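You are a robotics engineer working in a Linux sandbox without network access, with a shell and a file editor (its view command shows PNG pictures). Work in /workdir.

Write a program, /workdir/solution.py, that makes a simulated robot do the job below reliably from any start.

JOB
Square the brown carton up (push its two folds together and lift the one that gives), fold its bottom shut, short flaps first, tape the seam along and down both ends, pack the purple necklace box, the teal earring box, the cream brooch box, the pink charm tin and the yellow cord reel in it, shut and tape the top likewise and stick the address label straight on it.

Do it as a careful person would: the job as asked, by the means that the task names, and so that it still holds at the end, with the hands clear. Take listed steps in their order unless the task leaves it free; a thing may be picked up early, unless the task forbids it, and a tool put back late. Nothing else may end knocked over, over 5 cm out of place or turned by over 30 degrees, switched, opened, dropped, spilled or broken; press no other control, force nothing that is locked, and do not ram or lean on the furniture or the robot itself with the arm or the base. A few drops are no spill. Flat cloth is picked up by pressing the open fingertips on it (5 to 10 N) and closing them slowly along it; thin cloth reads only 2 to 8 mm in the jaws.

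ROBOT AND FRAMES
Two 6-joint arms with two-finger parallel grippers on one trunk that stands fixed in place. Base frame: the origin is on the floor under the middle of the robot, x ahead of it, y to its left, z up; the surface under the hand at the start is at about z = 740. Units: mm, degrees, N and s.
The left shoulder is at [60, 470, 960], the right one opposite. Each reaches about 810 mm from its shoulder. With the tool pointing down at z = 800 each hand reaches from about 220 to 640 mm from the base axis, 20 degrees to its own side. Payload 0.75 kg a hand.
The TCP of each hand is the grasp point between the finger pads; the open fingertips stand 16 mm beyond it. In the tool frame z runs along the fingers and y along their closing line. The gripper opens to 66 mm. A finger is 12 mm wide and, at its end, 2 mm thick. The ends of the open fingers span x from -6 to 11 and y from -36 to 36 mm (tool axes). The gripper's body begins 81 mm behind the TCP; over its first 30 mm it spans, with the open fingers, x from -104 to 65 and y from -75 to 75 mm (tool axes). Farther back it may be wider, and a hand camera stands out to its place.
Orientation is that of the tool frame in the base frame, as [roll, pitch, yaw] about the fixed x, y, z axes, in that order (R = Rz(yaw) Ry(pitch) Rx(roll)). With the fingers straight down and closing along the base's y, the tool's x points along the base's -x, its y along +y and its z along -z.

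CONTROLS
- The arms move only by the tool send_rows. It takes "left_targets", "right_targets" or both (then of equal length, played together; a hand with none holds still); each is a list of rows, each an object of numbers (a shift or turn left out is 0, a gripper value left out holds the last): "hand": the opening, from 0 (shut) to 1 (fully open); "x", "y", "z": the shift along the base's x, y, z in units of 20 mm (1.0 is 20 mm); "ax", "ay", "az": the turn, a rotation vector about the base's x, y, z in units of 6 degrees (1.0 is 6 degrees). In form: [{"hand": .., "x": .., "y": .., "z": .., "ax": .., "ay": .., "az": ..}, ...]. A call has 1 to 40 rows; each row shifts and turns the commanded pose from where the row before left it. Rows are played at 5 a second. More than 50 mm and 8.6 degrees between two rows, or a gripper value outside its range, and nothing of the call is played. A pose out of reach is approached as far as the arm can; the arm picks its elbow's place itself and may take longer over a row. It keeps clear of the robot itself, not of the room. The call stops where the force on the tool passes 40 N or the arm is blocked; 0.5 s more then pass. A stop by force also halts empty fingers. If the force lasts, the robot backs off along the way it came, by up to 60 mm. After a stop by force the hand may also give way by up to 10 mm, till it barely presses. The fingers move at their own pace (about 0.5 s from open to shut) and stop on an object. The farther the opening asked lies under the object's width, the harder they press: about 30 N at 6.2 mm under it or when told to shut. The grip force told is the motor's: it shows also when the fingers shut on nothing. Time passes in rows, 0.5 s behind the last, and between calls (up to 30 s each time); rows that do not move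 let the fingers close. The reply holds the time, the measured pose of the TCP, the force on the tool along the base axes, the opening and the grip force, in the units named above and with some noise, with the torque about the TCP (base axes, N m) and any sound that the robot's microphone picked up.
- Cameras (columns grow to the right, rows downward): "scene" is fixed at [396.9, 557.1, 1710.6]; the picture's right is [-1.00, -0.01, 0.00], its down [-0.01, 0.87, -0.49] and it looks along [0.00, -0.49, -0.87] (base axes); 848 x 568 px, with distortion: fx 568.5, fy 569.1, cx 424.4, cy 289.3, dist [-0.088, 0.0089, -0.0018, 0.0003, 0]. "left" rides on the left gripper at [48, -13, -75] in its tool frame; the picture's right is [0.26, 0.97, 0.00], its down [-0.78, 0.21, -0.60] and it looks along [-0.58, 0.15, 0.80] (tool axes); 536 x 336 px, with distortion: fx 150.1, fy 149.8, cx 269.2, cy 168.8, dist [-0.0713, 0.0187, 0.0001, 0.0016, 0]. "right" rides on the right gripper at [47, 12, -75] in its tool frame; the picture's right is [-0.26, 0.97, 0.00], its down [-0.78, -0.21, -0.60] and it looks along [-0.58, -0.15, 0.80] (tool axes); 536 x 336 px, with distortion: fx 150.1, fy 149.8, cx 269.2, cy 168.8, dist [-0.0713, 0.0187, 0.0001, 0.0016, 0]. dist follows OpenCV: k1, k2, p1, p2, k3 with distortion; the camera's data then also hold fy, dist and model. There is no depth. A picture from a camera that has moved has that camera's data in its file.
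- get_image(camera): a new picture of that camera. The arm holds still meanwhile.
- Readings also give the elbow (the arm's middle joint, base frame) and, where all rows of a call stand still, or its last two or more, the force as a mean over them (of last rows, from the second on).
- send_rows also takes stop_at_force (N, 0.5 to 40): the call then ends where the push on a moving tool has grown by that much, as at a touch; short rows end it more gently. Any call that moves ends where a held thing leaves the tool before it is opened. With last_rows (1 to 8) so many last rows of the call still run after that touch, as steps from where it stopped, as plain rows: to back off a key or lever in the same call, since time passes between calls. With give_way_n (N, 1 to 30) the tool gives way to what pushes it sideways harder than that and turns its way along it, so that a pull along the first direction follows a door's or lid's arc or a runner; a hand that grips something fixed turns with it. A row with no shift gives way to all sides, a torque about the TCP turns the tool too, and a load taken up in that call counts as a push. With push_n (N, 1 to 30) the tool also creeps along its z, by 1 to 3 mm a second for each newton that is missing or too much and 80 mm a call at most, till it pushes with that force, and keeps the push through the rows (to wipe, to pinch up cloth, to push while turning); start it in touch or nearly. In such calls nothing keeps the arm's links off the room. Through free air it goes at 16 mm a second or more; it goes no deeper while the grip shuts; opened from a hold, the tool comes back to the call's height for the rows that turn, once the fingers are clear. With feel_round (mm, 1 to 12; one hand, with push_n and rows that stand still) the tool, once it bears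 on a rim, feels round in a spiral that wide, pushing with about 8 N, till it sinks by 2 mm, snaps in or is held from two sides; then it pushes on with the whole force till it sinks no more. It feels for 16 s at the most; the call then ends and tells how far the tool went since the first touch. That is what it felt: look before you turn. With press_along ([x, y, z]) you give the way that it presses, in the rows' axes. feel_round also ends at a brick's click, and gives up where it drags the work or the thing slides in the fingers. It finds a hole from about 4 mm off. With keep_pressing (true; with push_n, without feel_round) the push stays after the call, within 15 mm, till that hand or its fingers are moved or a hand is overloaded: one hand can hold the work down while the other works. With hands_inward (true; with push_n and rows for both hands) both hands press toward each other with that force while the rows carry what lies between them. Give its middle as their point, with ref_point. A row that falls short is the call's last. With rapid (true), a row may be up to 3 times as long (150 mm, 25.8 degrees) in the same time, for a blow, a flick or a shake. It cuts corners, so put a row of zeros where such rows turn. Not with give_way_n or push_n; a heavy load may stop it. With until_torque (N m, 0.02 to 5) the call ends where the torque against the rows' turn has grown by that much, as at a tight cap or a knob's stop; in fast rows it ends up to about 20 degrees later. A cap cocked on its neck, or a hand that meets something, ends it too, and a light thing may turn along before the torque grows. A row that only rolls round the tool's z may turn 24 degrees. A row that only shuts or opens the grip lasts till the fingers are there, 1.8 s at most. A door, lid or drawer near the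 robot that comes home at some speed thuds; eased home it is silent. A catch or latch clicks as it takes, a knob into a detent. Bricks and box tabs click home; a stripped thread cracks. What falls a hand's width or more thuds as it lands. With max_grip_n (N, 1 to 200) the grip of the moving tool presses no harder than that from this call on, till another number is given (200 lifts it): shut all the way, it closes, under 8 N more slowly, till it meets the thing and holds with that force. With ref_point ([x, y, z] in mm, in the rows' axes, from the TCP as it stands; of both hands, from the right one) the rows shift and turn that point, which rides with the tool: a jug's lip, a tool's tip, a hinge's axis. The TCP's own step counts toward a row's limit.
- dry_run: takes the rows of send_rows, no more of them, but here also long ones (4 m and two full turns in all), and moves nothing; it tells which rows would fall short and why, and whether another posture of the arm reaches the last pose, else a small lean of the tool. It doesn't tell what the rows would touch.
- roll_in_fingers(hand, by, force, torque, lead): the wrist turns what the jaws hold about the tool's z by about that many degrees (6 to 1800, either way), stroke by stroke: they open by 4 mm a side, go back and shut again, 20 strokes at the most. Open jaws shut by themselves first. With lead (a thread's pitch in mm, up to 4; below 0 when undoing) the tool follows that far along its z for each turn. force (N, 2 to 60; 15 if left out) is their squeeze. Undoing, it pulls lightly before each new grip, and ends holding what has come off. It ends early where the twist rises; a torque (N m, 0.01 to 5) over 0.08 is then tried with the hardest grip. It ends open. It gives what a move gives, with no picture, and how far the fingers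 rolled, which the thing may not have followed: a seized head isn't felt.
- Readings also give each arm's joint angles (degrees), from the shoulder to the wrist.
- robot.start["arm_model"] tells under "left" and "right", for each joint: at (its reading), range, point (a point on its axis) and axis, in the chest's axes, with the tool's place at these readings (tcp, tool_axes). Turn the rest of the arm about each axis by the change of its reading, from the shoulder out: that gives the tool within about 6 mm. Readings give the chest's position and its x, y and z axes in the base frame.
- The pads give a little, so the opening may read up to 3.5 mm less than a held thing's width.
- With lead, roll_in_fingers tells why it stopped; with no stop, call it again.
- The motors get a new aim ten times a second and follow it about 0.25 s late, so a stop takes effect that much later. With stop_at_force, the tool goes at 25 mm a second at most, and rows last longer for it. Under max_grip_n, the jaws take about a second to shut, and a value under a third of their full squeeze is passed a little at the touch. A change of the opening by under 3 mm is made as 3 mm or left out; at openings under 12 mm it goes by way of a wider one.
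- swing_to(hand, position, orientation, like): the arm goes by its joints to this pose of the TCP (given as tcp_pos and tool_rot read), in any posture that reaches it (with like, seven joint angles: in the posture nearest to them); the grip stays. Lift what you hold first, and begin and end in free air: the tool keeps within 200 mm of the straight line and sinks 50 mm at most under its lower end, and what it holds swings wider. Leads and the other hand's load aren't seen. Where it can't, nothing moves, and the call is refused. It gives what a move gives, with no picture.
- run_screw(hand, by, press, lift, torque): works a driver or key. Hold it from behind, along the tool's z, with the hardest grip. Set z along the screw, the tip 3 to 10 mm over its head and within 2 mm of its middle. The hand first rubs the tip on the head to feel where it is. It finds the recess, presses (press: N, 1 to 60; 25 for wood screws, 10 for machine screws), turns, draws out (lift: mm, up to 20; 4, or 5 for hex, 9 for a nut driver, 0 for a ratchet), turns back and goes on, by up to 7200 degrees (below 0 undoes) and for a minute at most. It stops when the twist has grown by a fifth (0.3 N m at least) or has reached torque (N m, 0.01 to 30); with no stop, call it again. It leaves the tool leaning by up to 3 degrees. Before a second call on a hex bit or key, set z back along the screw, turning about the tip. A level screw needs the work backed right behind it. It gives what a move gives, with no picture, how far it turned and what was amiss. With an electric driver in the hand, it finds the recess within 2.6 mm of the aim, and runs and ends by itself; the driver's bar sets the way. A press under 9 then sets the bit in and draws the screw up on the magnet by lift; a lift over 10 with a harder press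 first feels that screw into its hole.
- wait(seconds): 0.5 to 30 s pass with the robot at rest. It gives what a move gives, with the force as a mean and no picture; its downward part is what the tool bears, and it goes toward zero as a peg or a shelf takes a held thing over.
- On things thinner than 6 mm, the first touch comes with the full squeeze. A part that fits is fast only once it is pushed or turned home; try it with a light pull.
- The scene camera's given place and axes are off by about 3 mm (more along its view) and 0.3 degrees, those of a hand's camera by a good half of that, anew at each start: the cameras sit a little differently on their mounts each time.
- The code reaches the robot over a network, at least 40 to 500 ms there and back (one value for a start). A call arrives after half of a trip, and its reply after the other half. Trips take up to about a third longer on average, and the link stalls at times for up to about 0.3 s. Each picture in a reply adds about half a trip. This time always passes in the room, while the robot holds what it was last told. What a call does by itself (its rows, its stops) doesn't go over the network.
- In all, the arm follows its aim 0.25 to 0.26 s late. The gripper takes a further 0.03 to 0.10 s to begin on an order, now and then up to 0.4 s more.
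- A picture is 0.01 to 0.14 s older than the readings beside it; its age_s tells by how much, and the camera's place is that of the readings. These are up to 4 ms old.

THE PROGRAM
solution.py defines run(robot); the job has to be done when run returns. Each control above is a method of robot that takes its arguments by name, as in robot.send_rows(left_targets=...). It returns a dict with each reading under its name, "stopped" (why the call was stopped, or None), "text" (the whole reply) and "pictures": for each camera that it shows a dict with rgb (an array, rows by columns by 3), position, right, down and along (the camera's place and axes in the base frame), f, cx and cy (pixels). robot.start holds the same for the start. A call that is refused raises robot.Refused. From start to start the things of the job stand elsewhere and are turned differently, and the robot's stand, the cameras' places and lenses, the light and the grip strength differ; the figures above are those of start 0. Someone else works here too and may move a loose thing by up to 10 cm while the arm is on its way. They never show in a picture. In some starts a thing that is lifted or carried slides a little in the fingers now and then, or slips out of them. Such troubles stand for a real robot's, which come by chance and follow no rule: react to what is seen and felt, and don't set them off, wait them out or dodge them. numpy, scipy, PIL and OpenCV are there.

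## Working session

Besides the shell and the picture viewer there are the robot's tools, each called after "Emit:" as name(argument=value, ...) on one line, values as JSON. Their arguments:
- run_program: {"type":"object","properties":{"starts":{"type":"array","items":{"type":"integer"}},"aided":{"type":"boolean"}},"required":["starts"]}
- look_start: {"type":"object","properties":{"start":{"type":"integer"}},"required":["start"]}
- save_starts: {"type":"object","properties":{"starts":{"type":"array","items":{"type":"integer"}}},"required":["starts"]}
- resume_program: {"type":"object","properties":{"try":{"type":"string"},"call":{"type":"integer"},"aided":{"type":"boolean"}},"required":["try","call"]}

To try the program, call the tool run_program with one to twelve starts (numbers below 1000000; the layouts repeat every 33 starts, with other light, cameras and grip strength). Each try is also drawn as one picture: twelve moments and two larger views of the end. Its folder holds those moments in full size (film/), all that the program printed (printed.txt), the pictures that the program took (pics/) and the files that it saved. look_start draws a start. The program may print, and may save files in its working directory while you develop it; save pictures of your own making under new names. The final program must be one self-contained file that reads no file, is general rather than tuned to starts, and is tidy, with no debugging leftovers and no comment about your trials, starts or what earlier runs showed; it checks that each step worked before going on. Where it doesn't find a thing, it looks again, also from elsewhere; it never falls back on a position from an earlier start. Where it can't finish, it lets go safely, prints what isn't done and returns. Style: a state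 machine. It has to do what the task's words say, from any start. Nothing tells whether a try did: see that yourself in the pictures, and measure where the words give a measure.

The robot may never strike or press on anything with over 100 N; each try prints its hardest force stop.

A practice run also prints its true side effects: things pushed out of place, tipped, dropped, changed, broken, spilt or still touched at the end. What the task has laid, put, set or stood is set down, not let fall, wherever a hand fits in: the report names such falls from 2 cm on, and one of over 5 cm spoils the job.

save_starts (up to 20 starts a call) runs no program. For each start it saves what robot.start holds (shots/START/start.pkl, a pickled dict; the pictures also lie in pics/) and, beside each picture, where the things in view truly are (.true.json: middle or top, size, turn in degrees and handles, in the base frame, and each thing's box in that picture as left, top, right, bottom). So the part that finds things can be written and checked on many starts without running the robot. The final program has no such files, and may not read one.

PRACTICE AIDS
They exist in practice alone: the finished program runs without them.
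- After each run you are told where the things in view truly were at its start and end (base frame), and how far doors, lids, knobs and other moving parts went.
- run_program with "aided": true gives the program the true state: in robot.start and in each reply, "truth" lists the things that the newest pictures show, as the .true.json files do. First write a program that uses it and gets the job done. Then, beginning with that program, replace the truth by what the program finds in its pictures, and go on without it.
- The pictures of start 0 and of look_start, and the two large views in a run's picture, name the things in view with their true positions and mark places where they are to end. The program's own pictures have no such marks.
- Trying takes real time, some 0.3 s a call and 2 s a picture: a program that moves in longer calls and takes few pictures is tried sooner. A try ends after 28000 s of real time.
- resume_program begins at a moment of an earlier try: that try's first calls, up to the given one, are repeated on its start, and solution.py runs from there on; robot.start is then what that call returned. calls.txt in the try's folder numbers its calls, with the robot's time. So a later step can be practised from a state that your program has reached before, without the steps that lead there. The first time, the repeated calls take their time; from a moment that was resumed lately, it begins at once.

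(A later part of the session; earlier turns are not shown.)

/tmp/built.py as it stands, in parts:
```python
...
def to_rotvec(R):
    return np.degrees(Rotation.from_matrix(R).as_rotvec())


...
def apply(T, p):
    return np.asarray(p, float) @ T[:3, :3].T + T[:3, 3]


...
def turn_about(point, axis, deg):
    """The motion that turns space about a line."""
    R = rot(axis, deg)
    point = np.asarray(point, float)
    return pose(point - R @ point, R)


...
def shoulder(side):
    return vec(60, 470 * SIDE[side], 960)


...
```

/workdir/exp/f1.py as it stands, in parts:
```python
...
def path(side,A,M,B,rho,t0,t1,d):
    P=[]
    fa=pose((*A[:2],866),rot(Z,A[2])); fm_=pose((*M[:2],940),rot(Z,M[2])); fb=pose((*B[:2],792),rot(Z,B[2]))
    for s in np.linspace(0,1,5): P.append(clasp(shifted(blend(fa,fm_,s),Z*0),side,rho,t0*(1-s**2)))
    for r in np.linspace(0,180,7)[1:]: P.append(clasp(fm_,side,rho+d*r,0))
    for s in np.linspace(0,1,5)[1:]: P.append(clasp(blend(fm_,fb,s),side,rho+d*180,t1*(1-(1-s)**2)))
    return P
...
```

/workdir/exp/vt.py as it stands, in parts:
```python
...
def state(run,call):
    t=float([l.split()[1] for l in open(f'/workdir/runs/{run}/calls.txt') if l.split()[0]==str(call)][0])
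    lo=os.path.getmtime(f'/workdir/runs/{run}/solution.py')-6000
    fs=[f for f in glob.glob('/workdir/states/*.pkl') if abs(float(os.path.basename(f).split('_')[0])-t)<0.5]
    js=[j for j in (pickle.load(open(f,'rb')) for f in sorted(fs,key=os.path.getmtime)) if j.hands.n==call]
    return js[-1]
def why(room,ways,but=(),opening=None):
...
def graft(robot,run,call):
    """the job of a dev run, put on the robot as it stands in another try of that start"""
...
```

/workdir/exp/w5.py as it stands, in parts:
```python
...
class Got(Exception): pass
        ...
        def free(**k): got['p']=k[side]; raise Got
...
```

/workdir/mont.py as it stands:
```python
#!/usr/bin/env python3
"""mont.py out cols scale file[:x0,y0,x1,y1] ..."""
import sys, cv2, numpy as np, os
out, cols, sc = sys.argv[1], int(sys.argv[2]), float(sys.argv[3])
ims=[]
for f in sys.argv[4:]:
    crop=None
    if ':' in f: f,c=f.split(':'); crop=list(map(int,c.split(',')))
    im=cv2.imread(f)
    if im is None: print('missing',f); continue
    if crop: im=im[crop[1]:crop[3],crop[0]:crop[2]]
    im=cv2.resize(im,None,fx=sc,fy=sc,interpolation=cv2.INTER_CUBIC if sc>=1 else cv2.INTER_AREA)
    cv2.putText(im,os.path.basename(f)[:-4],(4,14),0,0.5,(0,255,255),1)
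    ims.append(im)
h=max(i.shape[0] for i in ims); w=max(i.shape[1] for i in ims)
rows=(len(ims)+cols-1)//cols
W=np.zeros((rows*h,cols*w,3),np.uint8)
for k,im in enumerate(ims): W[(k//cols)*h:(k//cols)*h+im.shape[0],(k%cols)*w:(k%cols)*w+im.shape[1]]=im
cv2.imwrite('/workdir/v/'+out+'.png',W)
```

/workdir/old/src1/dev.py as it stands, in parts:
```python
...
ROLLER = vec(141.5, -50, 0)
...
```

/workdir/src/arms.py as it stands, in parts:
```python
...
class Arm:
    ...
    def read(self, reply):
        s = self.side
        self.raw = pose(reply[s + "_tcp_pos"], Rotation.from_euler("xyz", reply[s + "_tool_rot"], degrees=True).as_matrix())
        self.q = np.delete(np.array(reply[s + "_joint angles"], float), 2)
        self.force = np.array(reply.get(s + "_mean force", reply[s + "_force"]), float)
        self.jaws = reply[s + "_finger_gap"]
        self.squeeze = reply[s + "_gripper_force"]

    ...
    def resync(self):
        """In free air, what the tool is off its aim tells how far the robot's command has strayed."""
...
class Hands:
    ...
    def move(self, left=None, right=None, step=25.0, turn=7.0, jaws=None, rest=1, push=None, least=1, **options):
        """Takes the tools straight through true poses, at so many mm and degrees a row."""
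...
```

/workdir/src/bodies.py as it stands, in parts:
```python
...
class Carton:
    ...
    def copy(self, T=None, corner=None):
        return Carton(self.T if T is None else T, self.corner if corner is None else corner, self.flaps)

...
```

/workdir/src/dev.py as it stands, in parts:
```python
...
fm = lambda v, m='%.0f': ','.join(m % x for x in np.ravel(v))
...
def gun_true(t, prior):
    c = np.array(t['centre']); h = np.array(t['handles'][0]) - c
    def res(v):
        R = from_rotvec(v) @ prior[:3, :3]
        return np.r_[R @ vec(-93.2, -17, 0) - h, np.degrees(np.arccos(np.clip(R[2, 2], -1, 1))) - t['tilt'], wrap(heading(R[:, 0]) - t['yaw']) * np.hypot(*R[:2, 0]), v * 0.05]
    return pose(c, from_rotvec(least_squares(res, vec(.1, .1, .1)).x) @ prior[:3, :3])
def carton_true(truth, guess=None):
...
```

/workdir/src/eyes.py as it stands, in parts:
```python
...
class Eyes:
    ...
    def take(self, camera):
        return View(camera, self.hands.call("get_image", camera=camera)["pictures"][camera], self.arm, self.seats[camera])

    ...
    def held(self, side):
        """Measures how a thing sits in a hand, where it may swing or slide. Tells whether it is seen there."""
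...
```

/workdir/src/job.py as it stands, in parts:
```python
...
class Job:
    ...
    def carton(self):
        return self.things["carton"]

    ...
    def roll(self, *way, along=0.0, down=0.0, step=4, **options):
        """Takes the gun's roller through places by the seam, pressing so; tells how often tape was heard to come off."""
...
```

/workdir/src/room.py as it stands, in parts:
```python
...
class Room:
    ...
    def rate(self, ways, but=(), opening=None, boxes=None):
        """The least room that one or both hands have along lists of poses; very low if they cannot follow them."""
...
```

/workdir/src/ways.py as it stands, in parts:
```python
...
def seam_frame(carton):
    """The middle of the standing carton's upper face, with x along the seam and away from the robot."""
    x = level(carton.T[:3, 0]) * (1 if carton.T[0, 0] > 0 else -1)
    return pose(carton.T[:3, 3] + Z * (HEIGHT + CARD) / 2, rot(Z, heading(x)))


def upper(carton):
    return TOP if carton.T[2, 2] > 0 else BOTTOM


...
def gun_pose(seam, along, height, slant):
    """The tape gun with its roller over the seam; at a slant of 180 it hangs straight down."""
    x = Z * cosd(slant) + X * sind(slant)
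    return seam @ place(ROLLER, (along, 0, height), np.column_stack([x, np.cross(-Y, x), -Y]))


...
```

Emit:
resume_program(try="120_start110", call=281, aided=true)

```text
start 110: the program ran to its end; ended at 711 s after 96 calls; force stops 0; side effects: order carton front bottom is still touched; order gun is still touched; picture: runs/126_start110/film.png
truly, at the start (base frame, mm): purple necklace box middle [616.0, 483.0, 765.0], turned -15.0 degrees; brown carton inside top [377.0, 52.0, 818.0], turned -86.0 degrees; teal earring box middle [549.0, 395.0, 767.0], turned -15.0 degrees; cream brooch box middle [640.0, 375.0, 766.0], turned -15.0 degrees; pink charm tin middle [528.0, 297.0, 768.0], turned -12.0 degrees; yellow cord reel middle [620.0, 277.0, 769.0], turned -12.0 degrees; address label middle [454.0, -429.0, 815.0], turned -89.0 degrees; brown carton back bottom flap middle [342.0, -101.0, 751.0], turned to 0.1 degrees (shut 90.0, open 0.0); brown carton right bottom flap middle [348.0, -135.0, 744.0], turned to -0.1 degrees (shut 90.0, open 0.0); brown carton front bottom flap middle [332.0, 49.0, 742.0], turned to 0.1 degrees (shut 90.0, open 0.0); brown carton back wall middle [431.0, -95.0, 751.0], turned to 178.0 degrees (shut 90.0, open 0.0); brown carton left bottom flap middle [334.0, 84.0, 748.0], turned to 0.1 degrees (shut 90.0, open 0.0); brown carton right wall middle [433.0, -130.0, 744.0], turned to 2.0 degrees (shut 90.0, open 0.0); brown carton left wall middle [419.0, 90.0, 748.0], turned to 2.0 degrees (shut 90.0, open 0.0); brown carton back top flap middle [520.0, -89.0, 751.0], turned to 0.1 degrees (shut 90.0, open 0.0); brown carton left top flap middle [503.0, 96.0, 748.0], turned to 0.1 degrees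 (shut 90.0, open 0.0)
truly, at the end (base frame, mm): brown carton middle [394.0, -3.0, 866.0], turned 147.0 degrees; purple necklace box middle [616.0, 483.0, 765.0], turned -15.0 degrees; brown carton inside top [353.0, -68.0, 911.0], turned 147.0 degrees; teal earring box middle [549.0, 395.0, 767.0], turned -15.0 degrees; cream brooch box middle [640.0, 375.0, 766.0], turned -15.0 degrees; pink charm tin middle [528.0, 297.0, 768.0], turned -12.0 degrees; yellow cord reel middle [620.0, 277.0, 769.0], turned -12.0 degrees; address label middle [454.0, -429.0, 815.0], turned -89.0 degrees; brown carton front bottom flap middle [374.0, -36.0, 917.0], turned to 90.4 degrees (shut 90.0, open 0.0); red tape gun middle [164.0, 55.0, 981.0], turned -34.0 degrees; brown carton left bottom flap middle [413.0, -105.0, 911.0], turned to 93.1 degrees (shut 90.0, open 0.0); brown carton right bottom flap middle [287.0, -28.0, 909.0], turned to 96.0 degrees (shut 90.0, open 0.0); brown carton back bottom flap middle [327.0, -97.0, 917.0], turned to 90.1 degrees (shut 90.0, open 0.0); brown carton left wall middle [444.0, -127.0, 866.0], turned to 87.4 degrees (shut 90.0, open 0.0); brown carton right wall middle [256.0, -6.0, 866.0], turned to 87.4 degrees (shut 90.0, open 0.0); brown carton back wall middle [306.0, -129.0, 866.0], turned to 92.6 degrees (shut 90.0, open 0.0)
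truly, parts that move: brown carton back bottom flap turns from 90 (shut) to 0 (open) degrees: 0.1 at the start, 0.1 to 90.5 on the way, 90.1 at the end; brown carton right bottom flap turns from 90 (shut) to 0 (open) degrees: -0.1 at the start, -0.1 to 161.2 on the way, 96 at the end; brown carton front bottom flap turns from 90 (shut) to 0 (open) degrees: 0.1 at the start, 0.1 to 90.4 on the way, 90.4 at the end; brown carton back wall turns from 90 (shut) to 0 (open) degrees: 178 at the start, 45 to 178 on the way, 92.6 at the end; brown carton left bottom flap turns from 90 (shut) to 0 (open) degrees: 0.1 at the start, 0.1 to 156.2 on the way, 93.1 at the end; brown carton right wall turns from 90 (shut) to 0 (open) degrees: 2 at the start, 2 to 135 on the way, 87.4 at the end; brown carton left wall turns from 90 (shut) to 0 (open) degrees: 2 at the start, 2 to 135 on the way, 87.4 at the end; brown carton back top flap turns from 90 (shut) to 0 (open) degrees: 0.1 at the start, -0.7 to 5.8 on the way, 0.3 at the end
['right_force: [-4.8, 29.5, 0.2]', 'right_finger_gap: 21.7']
    [265] held gun moved 3/1 0.52 ERR 2,-5,1
 goal -124,2,-13 at -123,2,-13 true -128,5,-14 play 0,0,-1 carton 0,0 F -20,22,-0 rips 16
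 goal -125,-0,-30 at -117,2,-29 true -126,4,-36 play -1,-0,-3 carton 0,0 F -24,19,-2 rips 17
 goal -125,-0,-26 at -117,2,-26 true -127,4,-34 play -1,-0,-4 carton 0,0 F -24,19,-2 rips 17
 goal -125,-0,-22 at -116,3,-23 true -127,2,-31 play -0,-1,-4 carton 0,0 F -24,20,-3 rips 17
 goal -125,-0,-18 at -116,2,-18 true -126,2,-26 play -0,-1,-3 carton 0,0 F -19,16,-4 rips 17
 goal -125,-0,-14 at -116,2,-14 true -126,1,-21 play -0,-1,-3 carton 0,0 F -24,20,-2 rips 17
 goal -125,-0,-10 at -116,2,-10 true -125,3,-17 play -0,-1,-3 carton 0,0 F -24,20,-2 rips 17
 goal -125,-0,-6 at -116,2,-6 true -128,2,-15 play 0,-1,-4 carton 0,0 F -17,13,-4 rips 18
 goal -125,-0,-2 at -116,3,-3 true -127,3,-11 play -0,-1,-4 carton 0,0 F -19,15,-3 rips 18
 goal -125,-0,-6 at -115,2,-6 true -126,2,-14 play 0,-1,-4 carton 0,0 F -23,19,-2 rips 18
 goal -125,-0,-10 at -115,3,-11 true -126,1,-18 play 0,-1,-4 carton 0,0 F -17,13,-4 rips 18
 goal -125,-0,-14 at -116,3,-14 true -127,3,-23 play 0,-1,-4 carton 0,0 F -23,20,-2 rips 18
 goal -125,-0,-18 at -115,3,-18 true -126,1,-26 play 0,-1,-4 carton 0,0 F -23,20,-2 rips 18
 goal -125,-0,-22 at -115,3,-22 true -125,1,-30 play 0,-1,-3 carton 0,0 F -18,14,-5 rips 18
 goal -125,-0,-26 at -115,3,-27 true -127,2,-36 play 0,-1,-4 carton 0,0 F -17,14,-5 rips 19
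 goal -125,-0,-30 at -115,3,-30 true -127,2,-39 play 0,-1,-4 carton 0,0 F -23,19,-3 rips 19
 goal -125,-0,-34 at -115,2,-35 true -126,1,-43 play 1,-1,-4 carton 0,0 F -23,19,-4 rips 19
 goal -125,-0,-38 at -115,2,-38 true -125,1,-46 play 0,-1,-4 carton 0,0 F -20,16,-5 rips 19
 goal -125,-0,-42 at -115,2,-42 true -127,-0,-50 play -0,-2,-4 carton 0,0 F -19,16,-5 rips 19
 goal -125,-0,-46 at -115,3,-46 true -126,-0,-54 play -1,-2,-4 carton -0,-0 F -22,19,-4 rips 19
 goal -125,-0,-50 at -115,2,-49 true -125,-1,-57 play -0,-2,-4 carton 0,0 F -23,19,-5 rips 19
 goal -125,-0,-54 at -115,2,-54 true -126,1,-63 play 0,-1,-4 carton -0,-0 F -22,17,-5 rips 19
 goal -125,-0,-58 at -115,2,-58 true -126,-1,-66 play -0,-2,-4 carton -0,-0 F -22,18,-5 rips 19
```

```bash
cd /workdir && ls runs/12[356]_*/film; python3 mont.py m 3 2.5 runs/120_start110/film/01_641s.png:360,90,530,240 $(ls runs/125_start110/film/*.png | tail -1):360,90,530,240 $(ls runs/126_start110/film/*.png | tail -1):360,90,530,240 runs/120_start104/film/03_553s.png:360,90,530,240 $(ls runs/123_start104/film/*.png | tail -1):360,90,530,240 $(ls runs/122_start104/film/*.png | tail -1):360,90,530,240
```

```text
runs/123_start104/film:
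00_508s.png
01_512s.png
02_518s.png
03_519s.png
04_523s.png
05_524s.png
06_528s.png
07_530s.png
08_534s.png
09_536s.png
10_539s.png
11_539s.png

runs/125_start110/film:
00_0s.png
01_24s.png
02_50s.png
03_82s.png
04_134s.png
05_158s.png
06_226s.png
07_270s.png
08_353s.png
09_450s.png
10_528s.png
11_620s.png

runs/126_start110/film:
00_0s.png
01_58s.png
02_124s.png
03_226s.png
04_373s.png
05_528s.png
06_632s.png
07_653s.png
08_669s.png
09_685s.png
10_698s.png
11_711s.png
```

View /workdir/v/m.png

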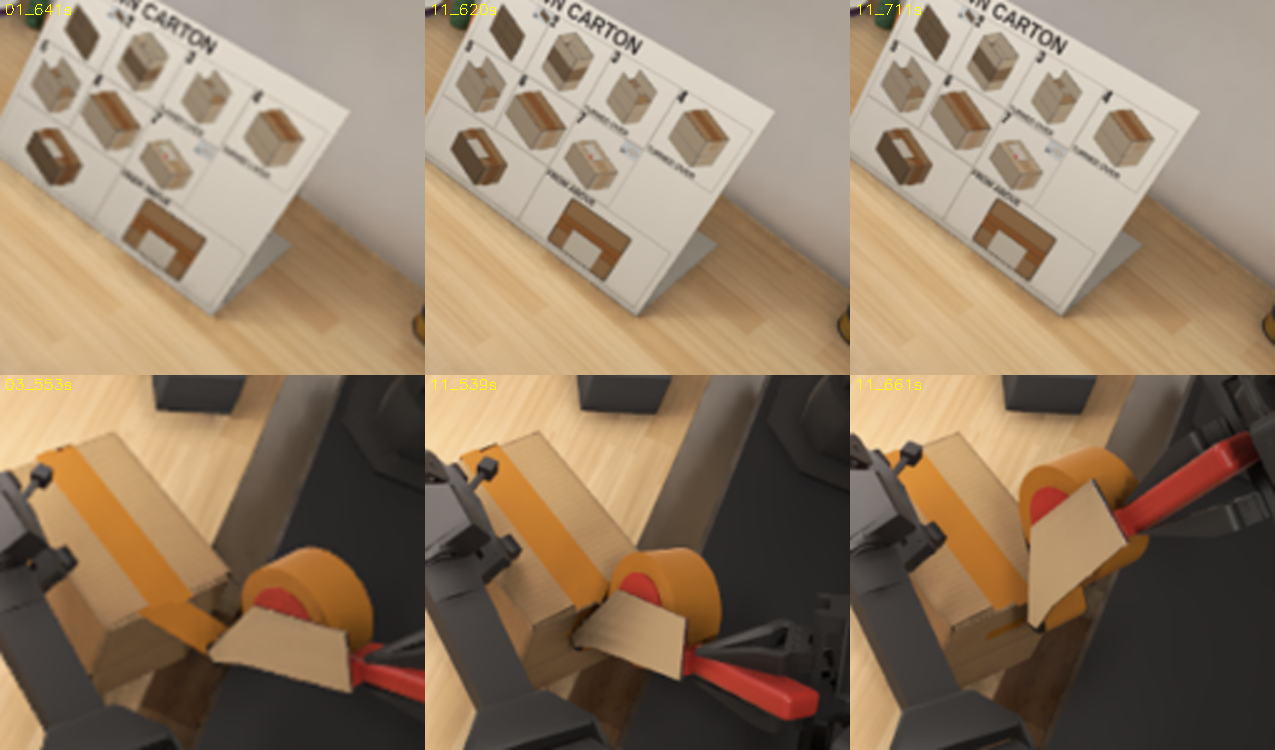

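```bash
cd /workdir && python3 mont.py m 3 2 runs/120_start110/film/01_641s.png:130,170,340,340 runs/125_start110/film/11_620s.png:130,170,340,340 runs/126_start110/film/11_711s.png:130,170,340,340  runs/120_start104/pics/294_left.png:280,0,490,170 runs/120_start104/pics/304_scene.png:450,140,660,310 runs/120_start110/pics/340_left.png:280,30,490,200 $(ls runs/121_start104/pics/*scene.png):430,140,640,310 $(ls runs/123_start104/0*s_*.png | head -1):430,140,640,310 $(ls runs/123_start104/0*s_*.png | tail -1):430,140,640,310
```

```text
(no output)
```

View /workdir/v/m.png

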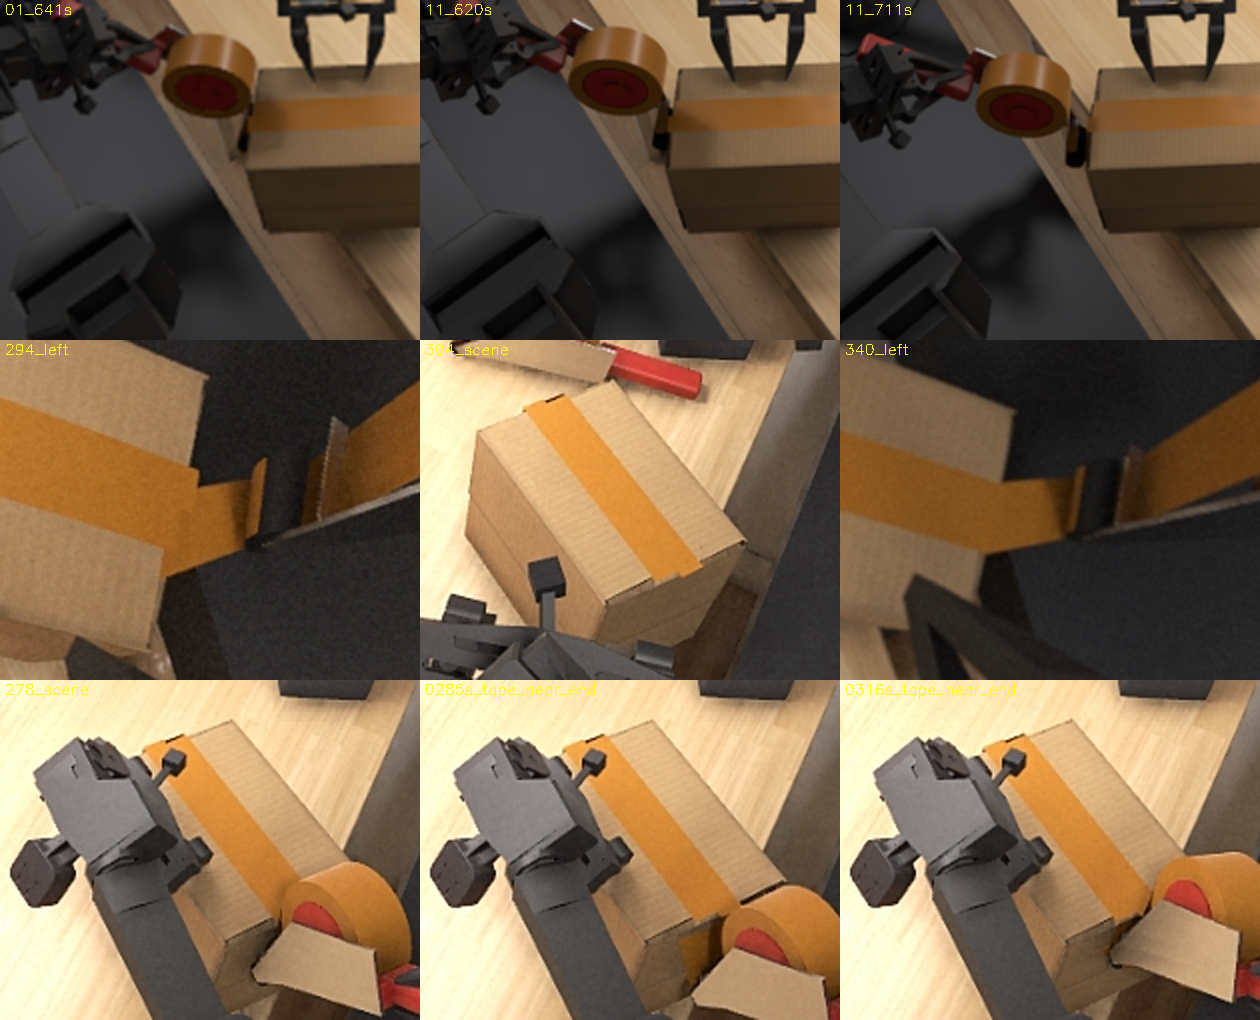

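```bash
cd /workdir && cat >> exp/vt.py <<'EOF'
def normal(j):
    """the wall's push on the roller, from the torque on the waist"""
    a=j.arm['right']; r=j.hands.reply; s=shoulder('right'); M=np.cross(a.raw[:3,3]-s,r['right_force'])[2]+1000*r['right_torque'][2]
    return M/np.cross(apply(a.at@a.hold,ROLLER)-s,-seam_frame(j.carton)[:3,0])[2]
def brief(j,tag=''):
    e=j.eyes; a=j.arm['right']; e.truth={}; e.take('scene')
    if 'red tape gun' not in e.truth: e.take('right')
    c=carton_true(e.truth,j.carton.copy(inv(e.G)@j.carton.T)); L=inv(seam_frame(c))@gun_true(e.truth['red tape gun'],a.at@a.hold); M=inv(seam_frame(j.carton))
    print(tag,'at',fm(apply(M@a.at@a.hold,ROLLER)),'true',fm(apply(L,ROLLER)),'sl %.0f yaw %.1f'%(np.degrees(np.arctan2(L[0,0],L[2,0])),np.degrees(L[0,2])),'N %.1f'%normal(j),'j',a.jaws,'rips',j.hands.heard['rip'])
EOF
cat > solution.py <<'EOF'
import sys; sys.path[:0]=['/workdir/src','/workdir/exp']
from vt import *
def run(robot):
    j=graft(robot,'122_start110',259); j.eyes.held('right'); j.aside=0; brief(j)
    Job.note=lambda *a:None
    def R(*a,**k): j.roll(*a,**k); brief(j,f"{a[-1][1]}/{k.get('along',0)}")
    for z in (-8,-24,-32,-40,-48):
        j.roll((-RIM - 6, z+7, NEAR_SLANT),least=2,rest=0)
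        for f in (3,6,9,12,15,18): R((-RIM, z, NEAR_SLANT), along=f, least=2, rest=2)
        j.roll((-RIM - 6, z, NEAR_SLANT),least=2,rest=0)
EOF
```

```text
(no output)
```

Emit:
resume_program(try="120_start110", call=280, aided=true)

```text
start 110: the program ran to its end; ended at 677 s after 77 calls; force stops 0; side effects: order carton front bottom is still touched; order gun is still touched; picture: runs/127_start110/film.png
truly, at the start (base frame, mm): purple necklace box middle [616.0, 483.0, 765.0], turned -15.0 degrees; brown carton inside top [377.0, 52.0, 818.0], turned -86.0 degrees; teal earring box middle [549.0, 395.0, 767.0], turned -15.0 degrees; cream brooch box middle [640.0, 375.0, 766.0], turned -15.0 degrees; pink charm tin middle [528.0, 297.0, 768.0], turned -12.0 degrees; yellow cord reel middle [620.0, 277.0, 769.0], turned -12.0 degrees; address label middle [454.0, -429.0, 815.0], turned -89.0 degrees; brown carton back bottom flap middle [342.0, -101.0, 751.0], turned to 0.1 degrees (shut 90.0, open 0.0); brown carton right bottom flap middle [348.0, -135.0, 744.0], turned to -0.1 degrees (shut 90.0, open 0.0); brown carton front bottom flap middle [332.0, 49.0, 742.0], turned to 0.1 degrees (shut 90.0, open 0.0); brown carton back wall middle [431.0, -95.0, 751.0], turned to 178.0 degrees (shut 90.0, open 0.0); brown carton left bottom flap middle [334.0, 84.0, 748.0], turned to 0.1 degrees (shut 90.0, open 0.0); brown carton right wall middle [433.0, -130.0, 744.0], turned to 2.0 degrees (shut 90.0, open 0.0); brown carton left wall middle [419.0, 90.0, 748.0], turned to 2.0 degrees (shut 90.0, open 0.0); brown carton back top flap middle [520.0, -89.0, 751.0], turned to 0.1 degrees (shut 90.0, open 0.0); brown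 carton left top flap middle [503.0, 96.0, 748.0], turned to 0.1 degrees (shut 90.0, open 0.0)
truly, at the end (base frame, mm): brown carton middle [395.0, -3.0, 866.0], turned 147.0 degrees; purple necklace box middle [616.0, 483.0, 765.0], turned -15.0 degrees; brown carton inside top [353.0, -68.0, 911.0], turned 147.0 degrees; teal earring box middle [549.0, 395.0, 767.0], turned -15.0 degrees; cream brooch box middle [640.0, 375.0, 766.0], turned -15.0 degrees; pink charm tin middle [528.0, 297.0, 768.0], turned -12.0 degrees; yellow cord reel middle [620.0, 277.0, 769.0], turned -12.0 degrees; address label middle [454.0, -429.0, 815.0], turned -89.0 degrees; brown carton front bottom flap middle [374.0, -35.0, 917.0], turned to 90.4 degrees (shut 90.0, open 0.0); red tape gun middle [164.0, 57.0, 974.0], turned -35.0 degrees; brown carton left bottom flap middle [413.0, -105.0, 911.0], turned to 93.1 degrees (shut 90.0, open 0.0); brown carton right bottom flap middle [288.0, -27.0, 909.0], turned to 96.0 degrees (shut 90.0, open 0.0); brown carton back bottom flap middle [327.0, -97.0, 917.0], turned to 90.2 degrees (shut 90.0, open 0.0); brown carton left wall middle [445.0, -127.0, 866.0], turned to 87.4 degrees (shut 90.0, open 0.0); brown carton right wall middle [256.0, -6.0, 866.0], turned to 87.4 degrees (shut 90.0, open 0.0); brown carton back wall middle [306.0, -129.0, 866.0], turned to 92.6 degrees (shut 90.0, open 0.0)
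truly, parts that move: brown carton back bottom flap turns from 90 (shut) to 0 (open) degrees: 0.1 at the start, 0.1 to 90.5 on the way, 90.2 at the end; brown carton right bottom flap turns from 90 (shut) to 0 (open) degrees: -0.1 at the start, -0.1 to 161.2 on the way, 96 at the end; brown carton front bottom flap turns from 90 (shut) to 0 (open) degrees: 0.1 at the start, 0.1 to 90.4 on the way, 90.4 at the end; brown carton back wall turns from 90 (shut) to 0 (open) degrees: 178 at the start, 45 to 178 on the way, 92.6 at the end; brown carton left bottom flap turns from 90 (shut) to 0 (open) degrees: 0.1 at the start, 0.1 to 156.2 on the way, 93.1 at the end; brown carton right wall turns from 90 (shut) to 0 (open) degrees: 2 at the start, 2 to 135 on the way, 87.4 at the end; brown carton left wall turns from 90 (shut) to 0 (open) degrees: 2 at the start, 2 to 135 on the way, 87.4 at the end; brown carton back top flap turns from 90 (shut) to 0 (open) degrees: 0.1 at the start, -0.7 to 5.8 on the way, 0.3 at the end
    [265] held gun moved 3/1 0.48 ERR 2,-5,1
 at -150,-1,-11 true -154,2,-11 sl 134 yaw -0.4 N 0.3 j 21.7 rips 16
-8/3 at -123,-1,-21 true -127,2,-24 sl 125 yaw 0.4 N 13.3 j 21.7 rips 16
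-8/6 at -121,-0,-20 true -128,-0,-24 sl 125 yaw -0.8 N 6.9 j 21.8 rips 17
-8/9 at -118,1,-20 true -127,1,-28 sl 127 yaw -0.8 N 15.1 j 22.0 rips 17
-8/12 at -115,1,-19 true -126,2,-28 sl 128 yaw -2.1 N 14.2 j 22.2 rips 17
-8/15 at -110,1,-19 true -127,1,-33 sl 131 yaw -2.3 N 6.0 j 22.8 rips 17
-8/18 at -108,1,-19 true -127,1,-34 sl 131 yaw -2.7 N 6.7 j 23.0 rips 17
-24/3 at -118,-1,-37 true -136,-2,-52 sl 129 yaw -0.8 N 10.5 j 23.0 rips 17
-24/6 at -113,-0,-37 true -131,1,-53 sl 130 yaw -0.8 N 7.6 j 23.0 rips 17
-24/9 at -110,-0,-36 true -126,-0,-51 sl 129 yaw -1.5 N 7.2 j 22.9 rips 17
-24/12 at -109,0,-36 true -126,-0,-51 sl 130 yaw -2.9 N 13.0 j 22.9 rips 17
-24/15 at -109,0,-36 true -125,0,-51 sl 130 yaw -2.9 N 12.9 j 22.9 rips 18
-24/18 at -109,0,-36 true -127,1,-52 sl 131 yaw -2.7 N 11.7 j 23.0 rips 18
-32/3 at -117,-1,-44 true -134,-3,-59 sl 129 yaw -1.3 N 9.7 j 23.0 rips 18
-32/6 at -112,-1,-45 true -129,-1,-59 sl 129 yaw -1.5 N 3.8 j 23.0 rips 18
-32/9 at -110,-0,-44 true -128,-1,-60 sl 130 yaw -1.8 N 4.9 j 23.0 rips 18
-32/12 at -109,-0,-44 true -126,-0,-59 sl 130 yaw -2.9 N 3.3 j 22.9 rips 18
-32/15 at -109,0,-44 true -127,-0,-59 sl 130 yaw -3.3 N 7.5 j 22.9 rips 18
-32/18 at -108,0,-44 true -127,1,-60 sl 131 yaw -2.7 N 10.7 j 23.0 rips 18
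-40/3 at -118,-1,-53 true -135,-1,-68 sl 129 yaw -0.8 N 6.1 j 23.0 rips 18
-40/6 at -113,-0,-53 true -130,-1,-68 sl 130 yaw -1.5 N 6.1 j 23.0 rips 18
-40/9 at -109,0,-53 true -126,-1,-67 sl 129 yaw -2.3 N 8.0 j 23.0 rips 18
-40/12 at -109,0,-53 true -127,-1,-68 sl 130 yaw -3.2 N 4.5 j 22.9 rips 18
-40/15 at -109,0,-53 true -125,0,-68 sl 130 yaw -2.9 N 11.1 j 22.9 rips 18
-40/18 at -109,0,-53 true -127,0,-68 sl 131 yaw -2.8 N 13.8 j 23.0 rips 18
-48/3 at -118,-1,-62 true -134,-2,-76 sl 129 yaw -1.1 N 10.2 j 23.0 rips 18
-48/6 at -113,-0,-61 true -130,-1,-76 sl 130 yaw -1.7 N 7.2 j 23.0 rips 18
-48/9 at -109,-1,-61 true -128,-2,-76 sl 130 yaw -2.2 N 4.5 j 22.9 rips 18
-48/12 at -109,-0,-61 true -128,-1,-76 sl 130 yaw -2.2 N 14.0 j 22.9 rips 18
-48/15 at -109,-0,-61 true -126,-2,-75 sl 130 yaw -2.3 N 10.7 j 22.9 rips 18
-48/18 at -109,0,-61 true -127,-1,-77 sl 131 yaw -3.3 N 10.5 j 23.0 rips 18
```

```bash
cd /workdir && cp exp/where_roller.txt solution.py
```

```text
(no output)
```

Emit:
resume_program(try="120_start110", call=290, aided=true)

```text
start 110: the program ran to its end; ended at 632 s after 3 calls; force stops 0; side effects: order carton front bottom is still touched; order gun is still touched; picture: runs/128_start110/film.png
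truly, at the start (base frame, mm): purple necklace box middle [616.0, 483.0, 765.0], turned -15.0 degrees; brown carton inside top [377.0, 52.0, 818.0], turned -86.0 degrees; teal earring box middle [549.0, 395.0, 767.0], turned -15.0 degrees; cream brooch box middle [640.0, 375.0, 766.0], turned -15.0 degrees; pink charm tin middle [528.0, 297.0, 768.0], turned -12.0 degrees; yellow cord reel middle [620.0, 277.0, 769.0], turned -12.0 degrees; address label middle [454.0, -429.0, 815.0], turned -89.0 degrees; brown carton back bottom flap middle [342.0, -101.0, 751.0], turned to 0.1 degrees (shut 90.0, open 0.0); brown carton right bottom flap middle [348.0, -135.0, 744.0], turned to -0.1 degrees (shut 90.0, open 0.0); brown carton front bottom flap middle [332.0, 49.0, 742.0], turned to 0.1 degrees (shut 90.0, open 0.0); brown carton back wall middle [431.0, -95.0, 751.0], turned to 178.0 degrees (shut 90.0, open 0.0); brown carton left bottom flap middle [334.0, 84.0, 748.0], turned to 0.1 degrees (shut 90.0, open 0.0); brown carton right wall middle [433.0, -130.0, 744.0], turned to 2.0 degrees (shut 90.0, open 0.0); brown carton left wall middle [419.0, 90.0, 748.0], turned to 2.0 degrees (shut 90.0, open 0.0); brown carton back top flap middle [520.0, -89.0, 751.0], turned to 0.1 degrees (shut 90.0, open 0.0); brown carton left top flap middle [503.0, 96.0, 748.0], turned to 0.1 degrees (shut 90.0, open 0.0)
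truly, at the end (base frame, mm): brown carton middle [395.0, -3.0, 866.0], turned 147.0 degrees; purple necklace box middle [616.0, 483.0, 765.0], turned -15.0 degrees; brown carton inside top [353.0, -68.0, 911.0], turned 147.0 degrees; teal earring box middle [549.0, 395.0, 767.0], turned -15.0 degrees; cream brooch box middle [640.0, 375.0, 766.0], turned -15.0 degrees; pink charm tin middle [528.0, 297.0, 768.0], turned -12.0 degrees; yellow cord reel middle [620.0, 277.0, 769.0], turned -12.0 degrees; address label middle [454.0, -429.0, 815.0], turned -89.0 degrees; brown carton front bottom flap middle [374.0, -36.0, 917.0], turned to 90.4 degrees (shut 90.0, open 0.0); red tape gun middle [196.0, 43.0, 996.0], turned -37.0 degrees; brown carton left bottom flap middle [413.0, -105.0, 911.0], turned to 93.1 degrees (shut 90.0, open 0.0); brown carton right bottom flap middle [287.0, -28.0, 909.0], turned to 96.0 degrees (shut 90.0, open 0.0); brown carton back bottom flap middle [327.0, -97.0, 917.0], turned to 90.3 degrees (shut 90.0, open 0.0); brown carton left wall middle [444.0, -127.0, 866.0], turned to 87.4 degrees (shut 90.0, open 0.0); brown carton right wall middle [256.0, -6.0, 866.0], turned to 87.4 degrees (shut 90.0, open 0.0); brown carton back wall middle [306.0, -129.0, 866.0], turned to 92.6 degrees (shut 90.0, open 0.0)
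truly, parts that move: brown carton back bottom flap turns from 90 (shut) to 0 (open) degrees: 0.1 at the start, 0.1 to 90.3 on the way, 90.3 at the end; brown carton right bottom flap turns from 90 (shut) to 0 (open) degrees: -0.1 at the start, -0.1 to 96 on the way, 96 at the end; brown carton front bottom flap turns from 90 (shut) to 0 (open) degrees: 0.1 at the start, 0.1 to 90.4 on the way, 90.4 at the end; brown carton back wall turns from 90 (shut) to 0 (open) degrees: 178 at the start, 92.6 to 178 on the way, 92.6 at the end; brown carton left bottom flap turns from 90 (shut) to 0 (open) degrees: 0.1 at the start, 0.1 to 93.1 on the way, 93.1 at the end; brown carton right wall turns from 90 (shut) to 0 (open) degrees: 2 at the start, 2 to 87.4 on the way, 87.4 at the end; brown carton left wall turns from 90 (shut) to 0 (open) degrees: 2 at the start, 2 to 87.4 on the way, 87.4 at the end; brown carton back top flap turns from 90 (shut) to 0 (open) degrees: 0.1 at the start, 0.1 to 0.1 on the way, 0.1 at the end
['right_force: [-4.9, 5.5, 3.7]', 'right_finger_gap: 21.8']
c=350,-66,866 x=0.84,-0.54,-0.00 z=0.00,0.00,-1.00 th=87.4 B=90,93,90,96 T=0,0,0,0 0.6702163108626764
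roller -126.9,3.9,-59.1 RIM 125.0 axis -0.08,-1.00,-0.00 slant 136.15723664800095
```

```bash
cd /workdir; cat > solution.py <<'EOF'
import sys; sys.path[:0]=['/workdir/src','/workdir/exp']
from vt import *
def run(robot):
    j=graft(robot,'122_start110',259); a=j.arm['right']; h=j.hands; S=seam_frame(j.carton); j.eyes.held('right'); j.aside=0
    Job.note=lambda *a:None
    h.free(right=gun_pose(S,-RIM-20,-20,124)@inv(a.hold),within=1); a.resync(); h.free(right=gun_pose(S,-RIM-20,-20,124)@inv(a.hold))
    j.roll((-RIM,-10,124),along=12,least=4); j.eyes.held('right'); brief(j)
    def go(z,sl,yaw,f,out=0,**k):
        T=S@turn_about(vec(-RIM,0,z),Z,yaw)@gun_pose(np.eye(4),-RIM-out,z,sl)@inv(a.hold)
        h.move(right=T,push={'right':S[:3,0]*f},step=6,turn=3,**k)
    zs=[-42,-11]
    for sl,yaw in [(132,0),(132,-3),(132,-6),(132,3),(132,6),(126,0),(126,-5),(136,0),(136,-3),(140,0),(140,3),(144,0),(132,0)]:
        try:
            go(zs[0],sl,yaw,0,22,rest=0); n=h.heard['rip']
            for f in (3,5,7,9,12):
                go(zs[0],sl,yaw,f,least=2,rest=2)
                if h.heard['rip']>n: break
            brief(j,f'{sl}/{yaw} f{f} '+('RIP' if h.heard['rip']>n else '---'))
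            go(zs[0],sl,yaw,0,22,rest=0)
            if h.heard['rip']>n: zs.reverse()
        except Trouble as t: print(sl,yaw,t)
EOF
```

```text
(no output)
```

Emit:
resume_program(try="120_start110", call=280, aided=true)

```text
start 110: the program ran to its end; ended at 721 s after 88 calls; force stops 0; side effects: order carton front bottom is still touched; order gun is still touched; picture: runs/129_start110/film.png
truly, at the start (base frame, mm): purple necklace box middle [616.0, 483.0, 765.0], turned -15.0 degrees; brown carton inside top [377.0, 52.0, 818.0], turned -86.0 degrees; teal earring box middle [549.0, 395.0, 767.0], turned -15.0 degrees; cream brooch box middle [640.0, 375.0, 766.0], turned -15.0 degrees; pink charm tin middle [528.0, 297.0, 768.0], turned -12.0 degrees; yellow cord reel middle [620.0, 277.0, 769.0], turned -12.0 degrees; address label middle [454.0, -429.0, 815.0], turned -89.0 degrees; brown carton back bottom flap middle [342.0, -101.0, 751.0], turned to 0.1 degrees (shut 90.0, open 0.0); brown carton right bottom flap middle [348.0, -135.0, 744.0], turned to -0.1 degrees (shut 90.0, open 0.0); brown carton front bottom flap middle [332.0, 49.0, 742.0], turned to 0.1 degrees (shut 90.0, open 0.0); brown carton back wall middle [431.0, -95.0, 751.0], turned to 178.0 degrees (shut 90.0, open 0.0); brown carton left bottom flap middle [334.0, 84.0, 748.0], turned to 0.1 degrees (shut 90.0, open 0.0); brown carton right wall middle [433.0, -130.0, 744.0], turned to 2.0 degrees (shut 90.0, open 0.0); brown carton left wall middle [419.0, 90.0, 748.0], turned to 2.0 degrees (shut 90.0, open 0.0); brown carton back top flap middle [520.0, -89.0, 751.0], turned to 0.1 degrees (shut 90.0, open 0.0); brown carton left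 top flap middle [503.0, 96.0, 748.0], turned to 0.1 degrees (shut 90.0, open 0.0)
truly, at the end (base frame, mm): brown carton middle [395.0, -3.0, 866.0], turned 147.0 degrees; purple necklace box middle [616.0, 483.0, 765.0], turned -15.0 degrees; brown carton inside top [353.0, -68.0, 911.0], turned 147.0 degrees; teal earring box middle [549.0, 395.0, 767.0], turned -15.0 degrees; cream brooch box middle [640.0, 375.0, 766.0], turned -15.0 degrees; pink charm tin middle [528.0, 297.0, 768.0], turned -12.0 degrees; yellow cord reel middle [620.0, 277.0, 769.0], turned -12.0 degrees; address label middle [454.0, -429.0, 815.0], turned -89.0 degrees; brown carton front bottom flap middle [374.0, -36.0, 917.0], turned to 90.4 degrees (shut 90.0, open 0.0); red tape gun middle [169.0, 55.0, 1041.0], turned -32.0 degrees; brown carton left bottom flap middle [413.0, -105.0, 911.0], turned to 93.1 degrees (shut 90.0, open 0.0); brown carton right bottom flap middle [287.0, -28.0, 909.0], turned to 96.0 degrees (shut 90.0, open 0.0); brown carton back bottom flap middle [327.0, -97.0, 917.0], turned to 90.1 degrees (shut 90.0, open 0.0); brown carton left wall middle [444.0, -127.0, 866.0], turned to 87.5 degrees (shut 90.0, open 0.0); brown carton right wall middle [256.0, -6.0, 866.0], turned to 87.5 degrees (shut 90.0, open 0.0); brown carton back wall middle [306.0, -129.0, 866.0], turned to 92.5 degrees (shut 90.0, open 0.0)
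truly, parts that move: brown carton back bottom flap turns from 90 (shut) to 0 (open) degrees: 0.1 at the start, 0.1 to 90.3 on the way, 90.1 at the end; brown carton right bottom flap turns from 90 (shut) to 0 (open) degrees: -0.1 at the start, -0.1 to 96 on the way, 96 at the end; brown carton front bottom flap turns from 90 (shut) to 0 (open) degrees: 0.1 at the start, 0.1 to 90.4 on the way, 90.4 at the end; brown carton back wall turns from 90 (shut) to 0 (open) degrees: 178 at the start, 92.5 to 178 on the way, 92.5 at the end; brown carton left bottom flap turns from 90 (shut) to 0 (open) degrees: 0.1 at the start, 0.1 to 93.1 on the way, 93.1 at the end; brown carton right wall turns from 90 (shut) to 0 (open) degrees: 2 at the start, 2 to 87.5 on the way, 87.5 at the end; brown carton left wall turns from 90 (shut) to 0 (open) degrees: 2 at the start, 2 to 87.5 on the way, 87.5 at the end; brown carton back top flap turns from 90 (shut) to 0 (open) degrees: 0.1 at the start, 0.1 to 0.1 on the way, 0.1 at the end
 at -123,3,-17 true -126,6,-17 sl 129 yaw -2.6 N 12.6 j 22.4 rips 17
132/0 f3 RIP at -124,1,-43 true -126,4,-43 sl 133 yaw 0.3 N 13.2 j 22.4 rips 18
132/-3 f7 RIP at -123,2,-11 true -127,6,-12 sl 134 yaw -2.5 N 8.8 j 22.4 rips 19
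132/-6 f7 RIP at -124,2,-42 true -127,7,-43 sl 134 yaw -4.7 N 9.2 j 22.4 rips 20
132/3 f3 RIP at -129,2,-10 true -130,5,-10 sl 133 yaw 3.6 N 10.1 j 22.0 rips 21
132/6 f3 RIP at -130,0,-42 true -128,4,-40 sl 132 yaw 7.0 N 12.9 j 22.0 rips 22
126/0 f3 RIP at -127,2,-11 true -128,6,-11 sl 126 yaw 1.2 N 14.7 j 22.0 rips 23
126/-5 f3 RIP at -127,3,-42 true -126,7,-40 sl 126 yaw -3.7 N 16.2 j 22.1 rips 24
136/0 f5 RIP at -126,2,-11 true -128,8,-11 sl 137 yaw 0.4 N 13.2 j 22.2 rips 25
136/-3 f5 RIP at -124,2,-42 true -126,6,-43 sl 137 yaw -2.2 N 8.6 j 22.2 rips 26
140/0 f12 --- at -118,4,-9 true -126,7,-13 sl 144 yaw -2.0 N 11.7 j 23.1 rips 26
140/3 f12 --- at -119,3,-10 true -129,6,-15 sl 144 yaw 1.1 N 8.0 j 23.1 rips 26
144/0 f12 --- at -117,3,-9 true -127,6,-14 sl 148 yaw -2.5 N 6.1 j 23.3 rips 26
132/0 f9 RIP at -118,3,-11 true -127,7,-17 sl 136 yaw -0.9 N 3.9 j 23.1 rips 27
```

```bash
cd /workdir; cp exp/where_roller.txt solution.py; sed -i 's/gun_pose(S,-RIM,-30,124)/gun_pose(S,22,12,163)/' solution.py; cd exp; cat > n1.py <<'EOF'
from vt import *
import re
for d in sorted(glob.glob('/workdir/runs/119_*'))[:8]:
    run=os.path.basename(d)
    for call in re.findall(r'\[(\d+)\] t=\d+ tape_near_end',open(d+'/log.txt').read()):
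        j=state(run,int(call)); a=j.arm['right']; S=seam_frame(j.carton); h0=a.hold
        piv=to_rotvec((GUN_GRIP@h0)[:3,:3])
        a.hold=h0@turn_about(vec(-38,-17,0),Z,-8)
        print(run,upper(j.carton),fm(S[:2,3]),'piv',fm(piv),[round(j.rate({'right':[gun_pose(S,-RIM-o,z,sl)@inv(a.hold) for o,z in ((0,-20),(0,-56),(12,-56))]},('carton',))) for sl in (118,121,124,127,130,133)], why(j.room,{'right':[gun_pose(S,-RIM,-56,122)@inv(a.hold)]},('carton',)))
        T=gun_pose(np.eye(4),-RIM,-50,124)@inv(h0)@a.hold
print(fm(apply(T,ROLLER)),np.degrees(np.arctan2(T[0,0],T[2,0])))
EOF
python3 n1.py; sed -n '/def held/,/def hanging/p' ../src/eyes.py
```

```text
119_start103 -1 358,-68 piv 1,13,1 [8, 10, 12, 13, 15, 17] {'ease r': (15, 0)}
119_start103 1 358,-32 piv 1,12,-0 [-1000, -1000, -3, 0, 4, 7] {'ease r': (-1, 0), 'platform r': (10, 0)}
119_start117 -1 360,-67 piv 0,4,1 [24, 27, 29, 31, 34, 36] {}
119_start117 1 359,-54 piv 0,10,-1 [3, 7, 10, 12, 14, 15] {'ease r': (13, 0), 'platform r': (10, 0), 'brooch box r': (14, 0)}
119_start88 -1 359,-61 piv 0,8,1 [13, 16, 18, 20, 22, 24] {}
119_start88 1 360,-57 piv -0,-0,1 [3, 7, 10, 13, 15, 16] {'platform r': (10, 0)}
119_start89 -1 357,-68 piv 0,6,1 [22, 24, 27, 30, 32, 34] {}
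119_start89 1 358,-57 piv 0,9,1 [3, 7, 10, 12, 13, 15] {'ease r': (15, 0), 'platform r': (10, 0)}
119_start90 -1 361,-65 piv 0,12,-1 [12, 14, 16, 18, 20, 22] {}
119_start90 1 360,-54 piv 0,11,-0 [3, 7, 9, 9, 9, 9] {'ease r': (11, 0), 'platform r': (10, 0), 'brooch box r': (9, 0)}
119_start91 -1 357,-64 piv -0,12,0 [9, 11, 14, 16, 18, 19] {}
119_start91 1 361,-53 piv 0,11,-2 [3, 7, 11, 14, 16, 18] {'ease r': (11, 0), 'platform r': (10, 0)}
119_start92 -1 357,-62 piv 0,9,-0 [13, 15, 17, 20, 21, 23] {}
119_start92 1 357,-58 piv 0,7,0 [3, 7, 10, 12, 13, 15] {'platform r': (10, 0), 'brooch box r': (15, 0)}
119_start93 -1 359,-62 piv 1,12,2 [10, 12, 14, 16, 17, 19] {}
119_start93 1 361,-53 piv 0,10,1 [3, 7, 11, 15, 17, 18] {'ease r': (12, 0), 'platform r': (10, 0)}
-144,0,-67 131.99999999999898
    def held(self, side):
        """Measures how a thing sits in a hand, where it may swing or slide. Tells whether it is seen there."""
        arm = self.arm[side]
        views, name, was = self.look("scene", side), arm.load.name, arm.at @ arm.hold
        others = self.others(name) + arm.load.boxes(was)[len(OUTLINES[name]):]
        pivot = pose(arm.at[:3, 3], was[:3, :3])
        if name == "gun":
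            starts = [(0, 1), (0, 2)]
        else:
            starts = [(along, 1) for along in (0, 20, -20, 40, -40, 60, -60) if abs(along) < SHAPES[name][0].half[0]]
        top, found = 0.17 if name == "gun" else 0.08, None
        for along, wide in starts:
            def placed(x):
                return pivot @ nudge(x) @ inv(pivot) @ shifted(was, level(arm.at[:3, 0]) * along)

            seen = fit(views, lambda x: outline(name, placed(x)), wide * vec(8, 4, 5, 6, 8, 12), others, 6, 6)
            score = seen.share if name == "gun" else (seen.share + 0.1) * self.coloured(views, name, placed(seen.x)) * (1.2 if along == 0 else 1)
            if score > top:
                top, found = score, placed(seen.x)
            if name == "gun" and top > 0.2:
                break
        self.note("held", name, found, top)
        if found is not None:
            arm.hold = inv(arm.at) @ found
        return found is not None

    def hanging(self, views, T, droop):
```

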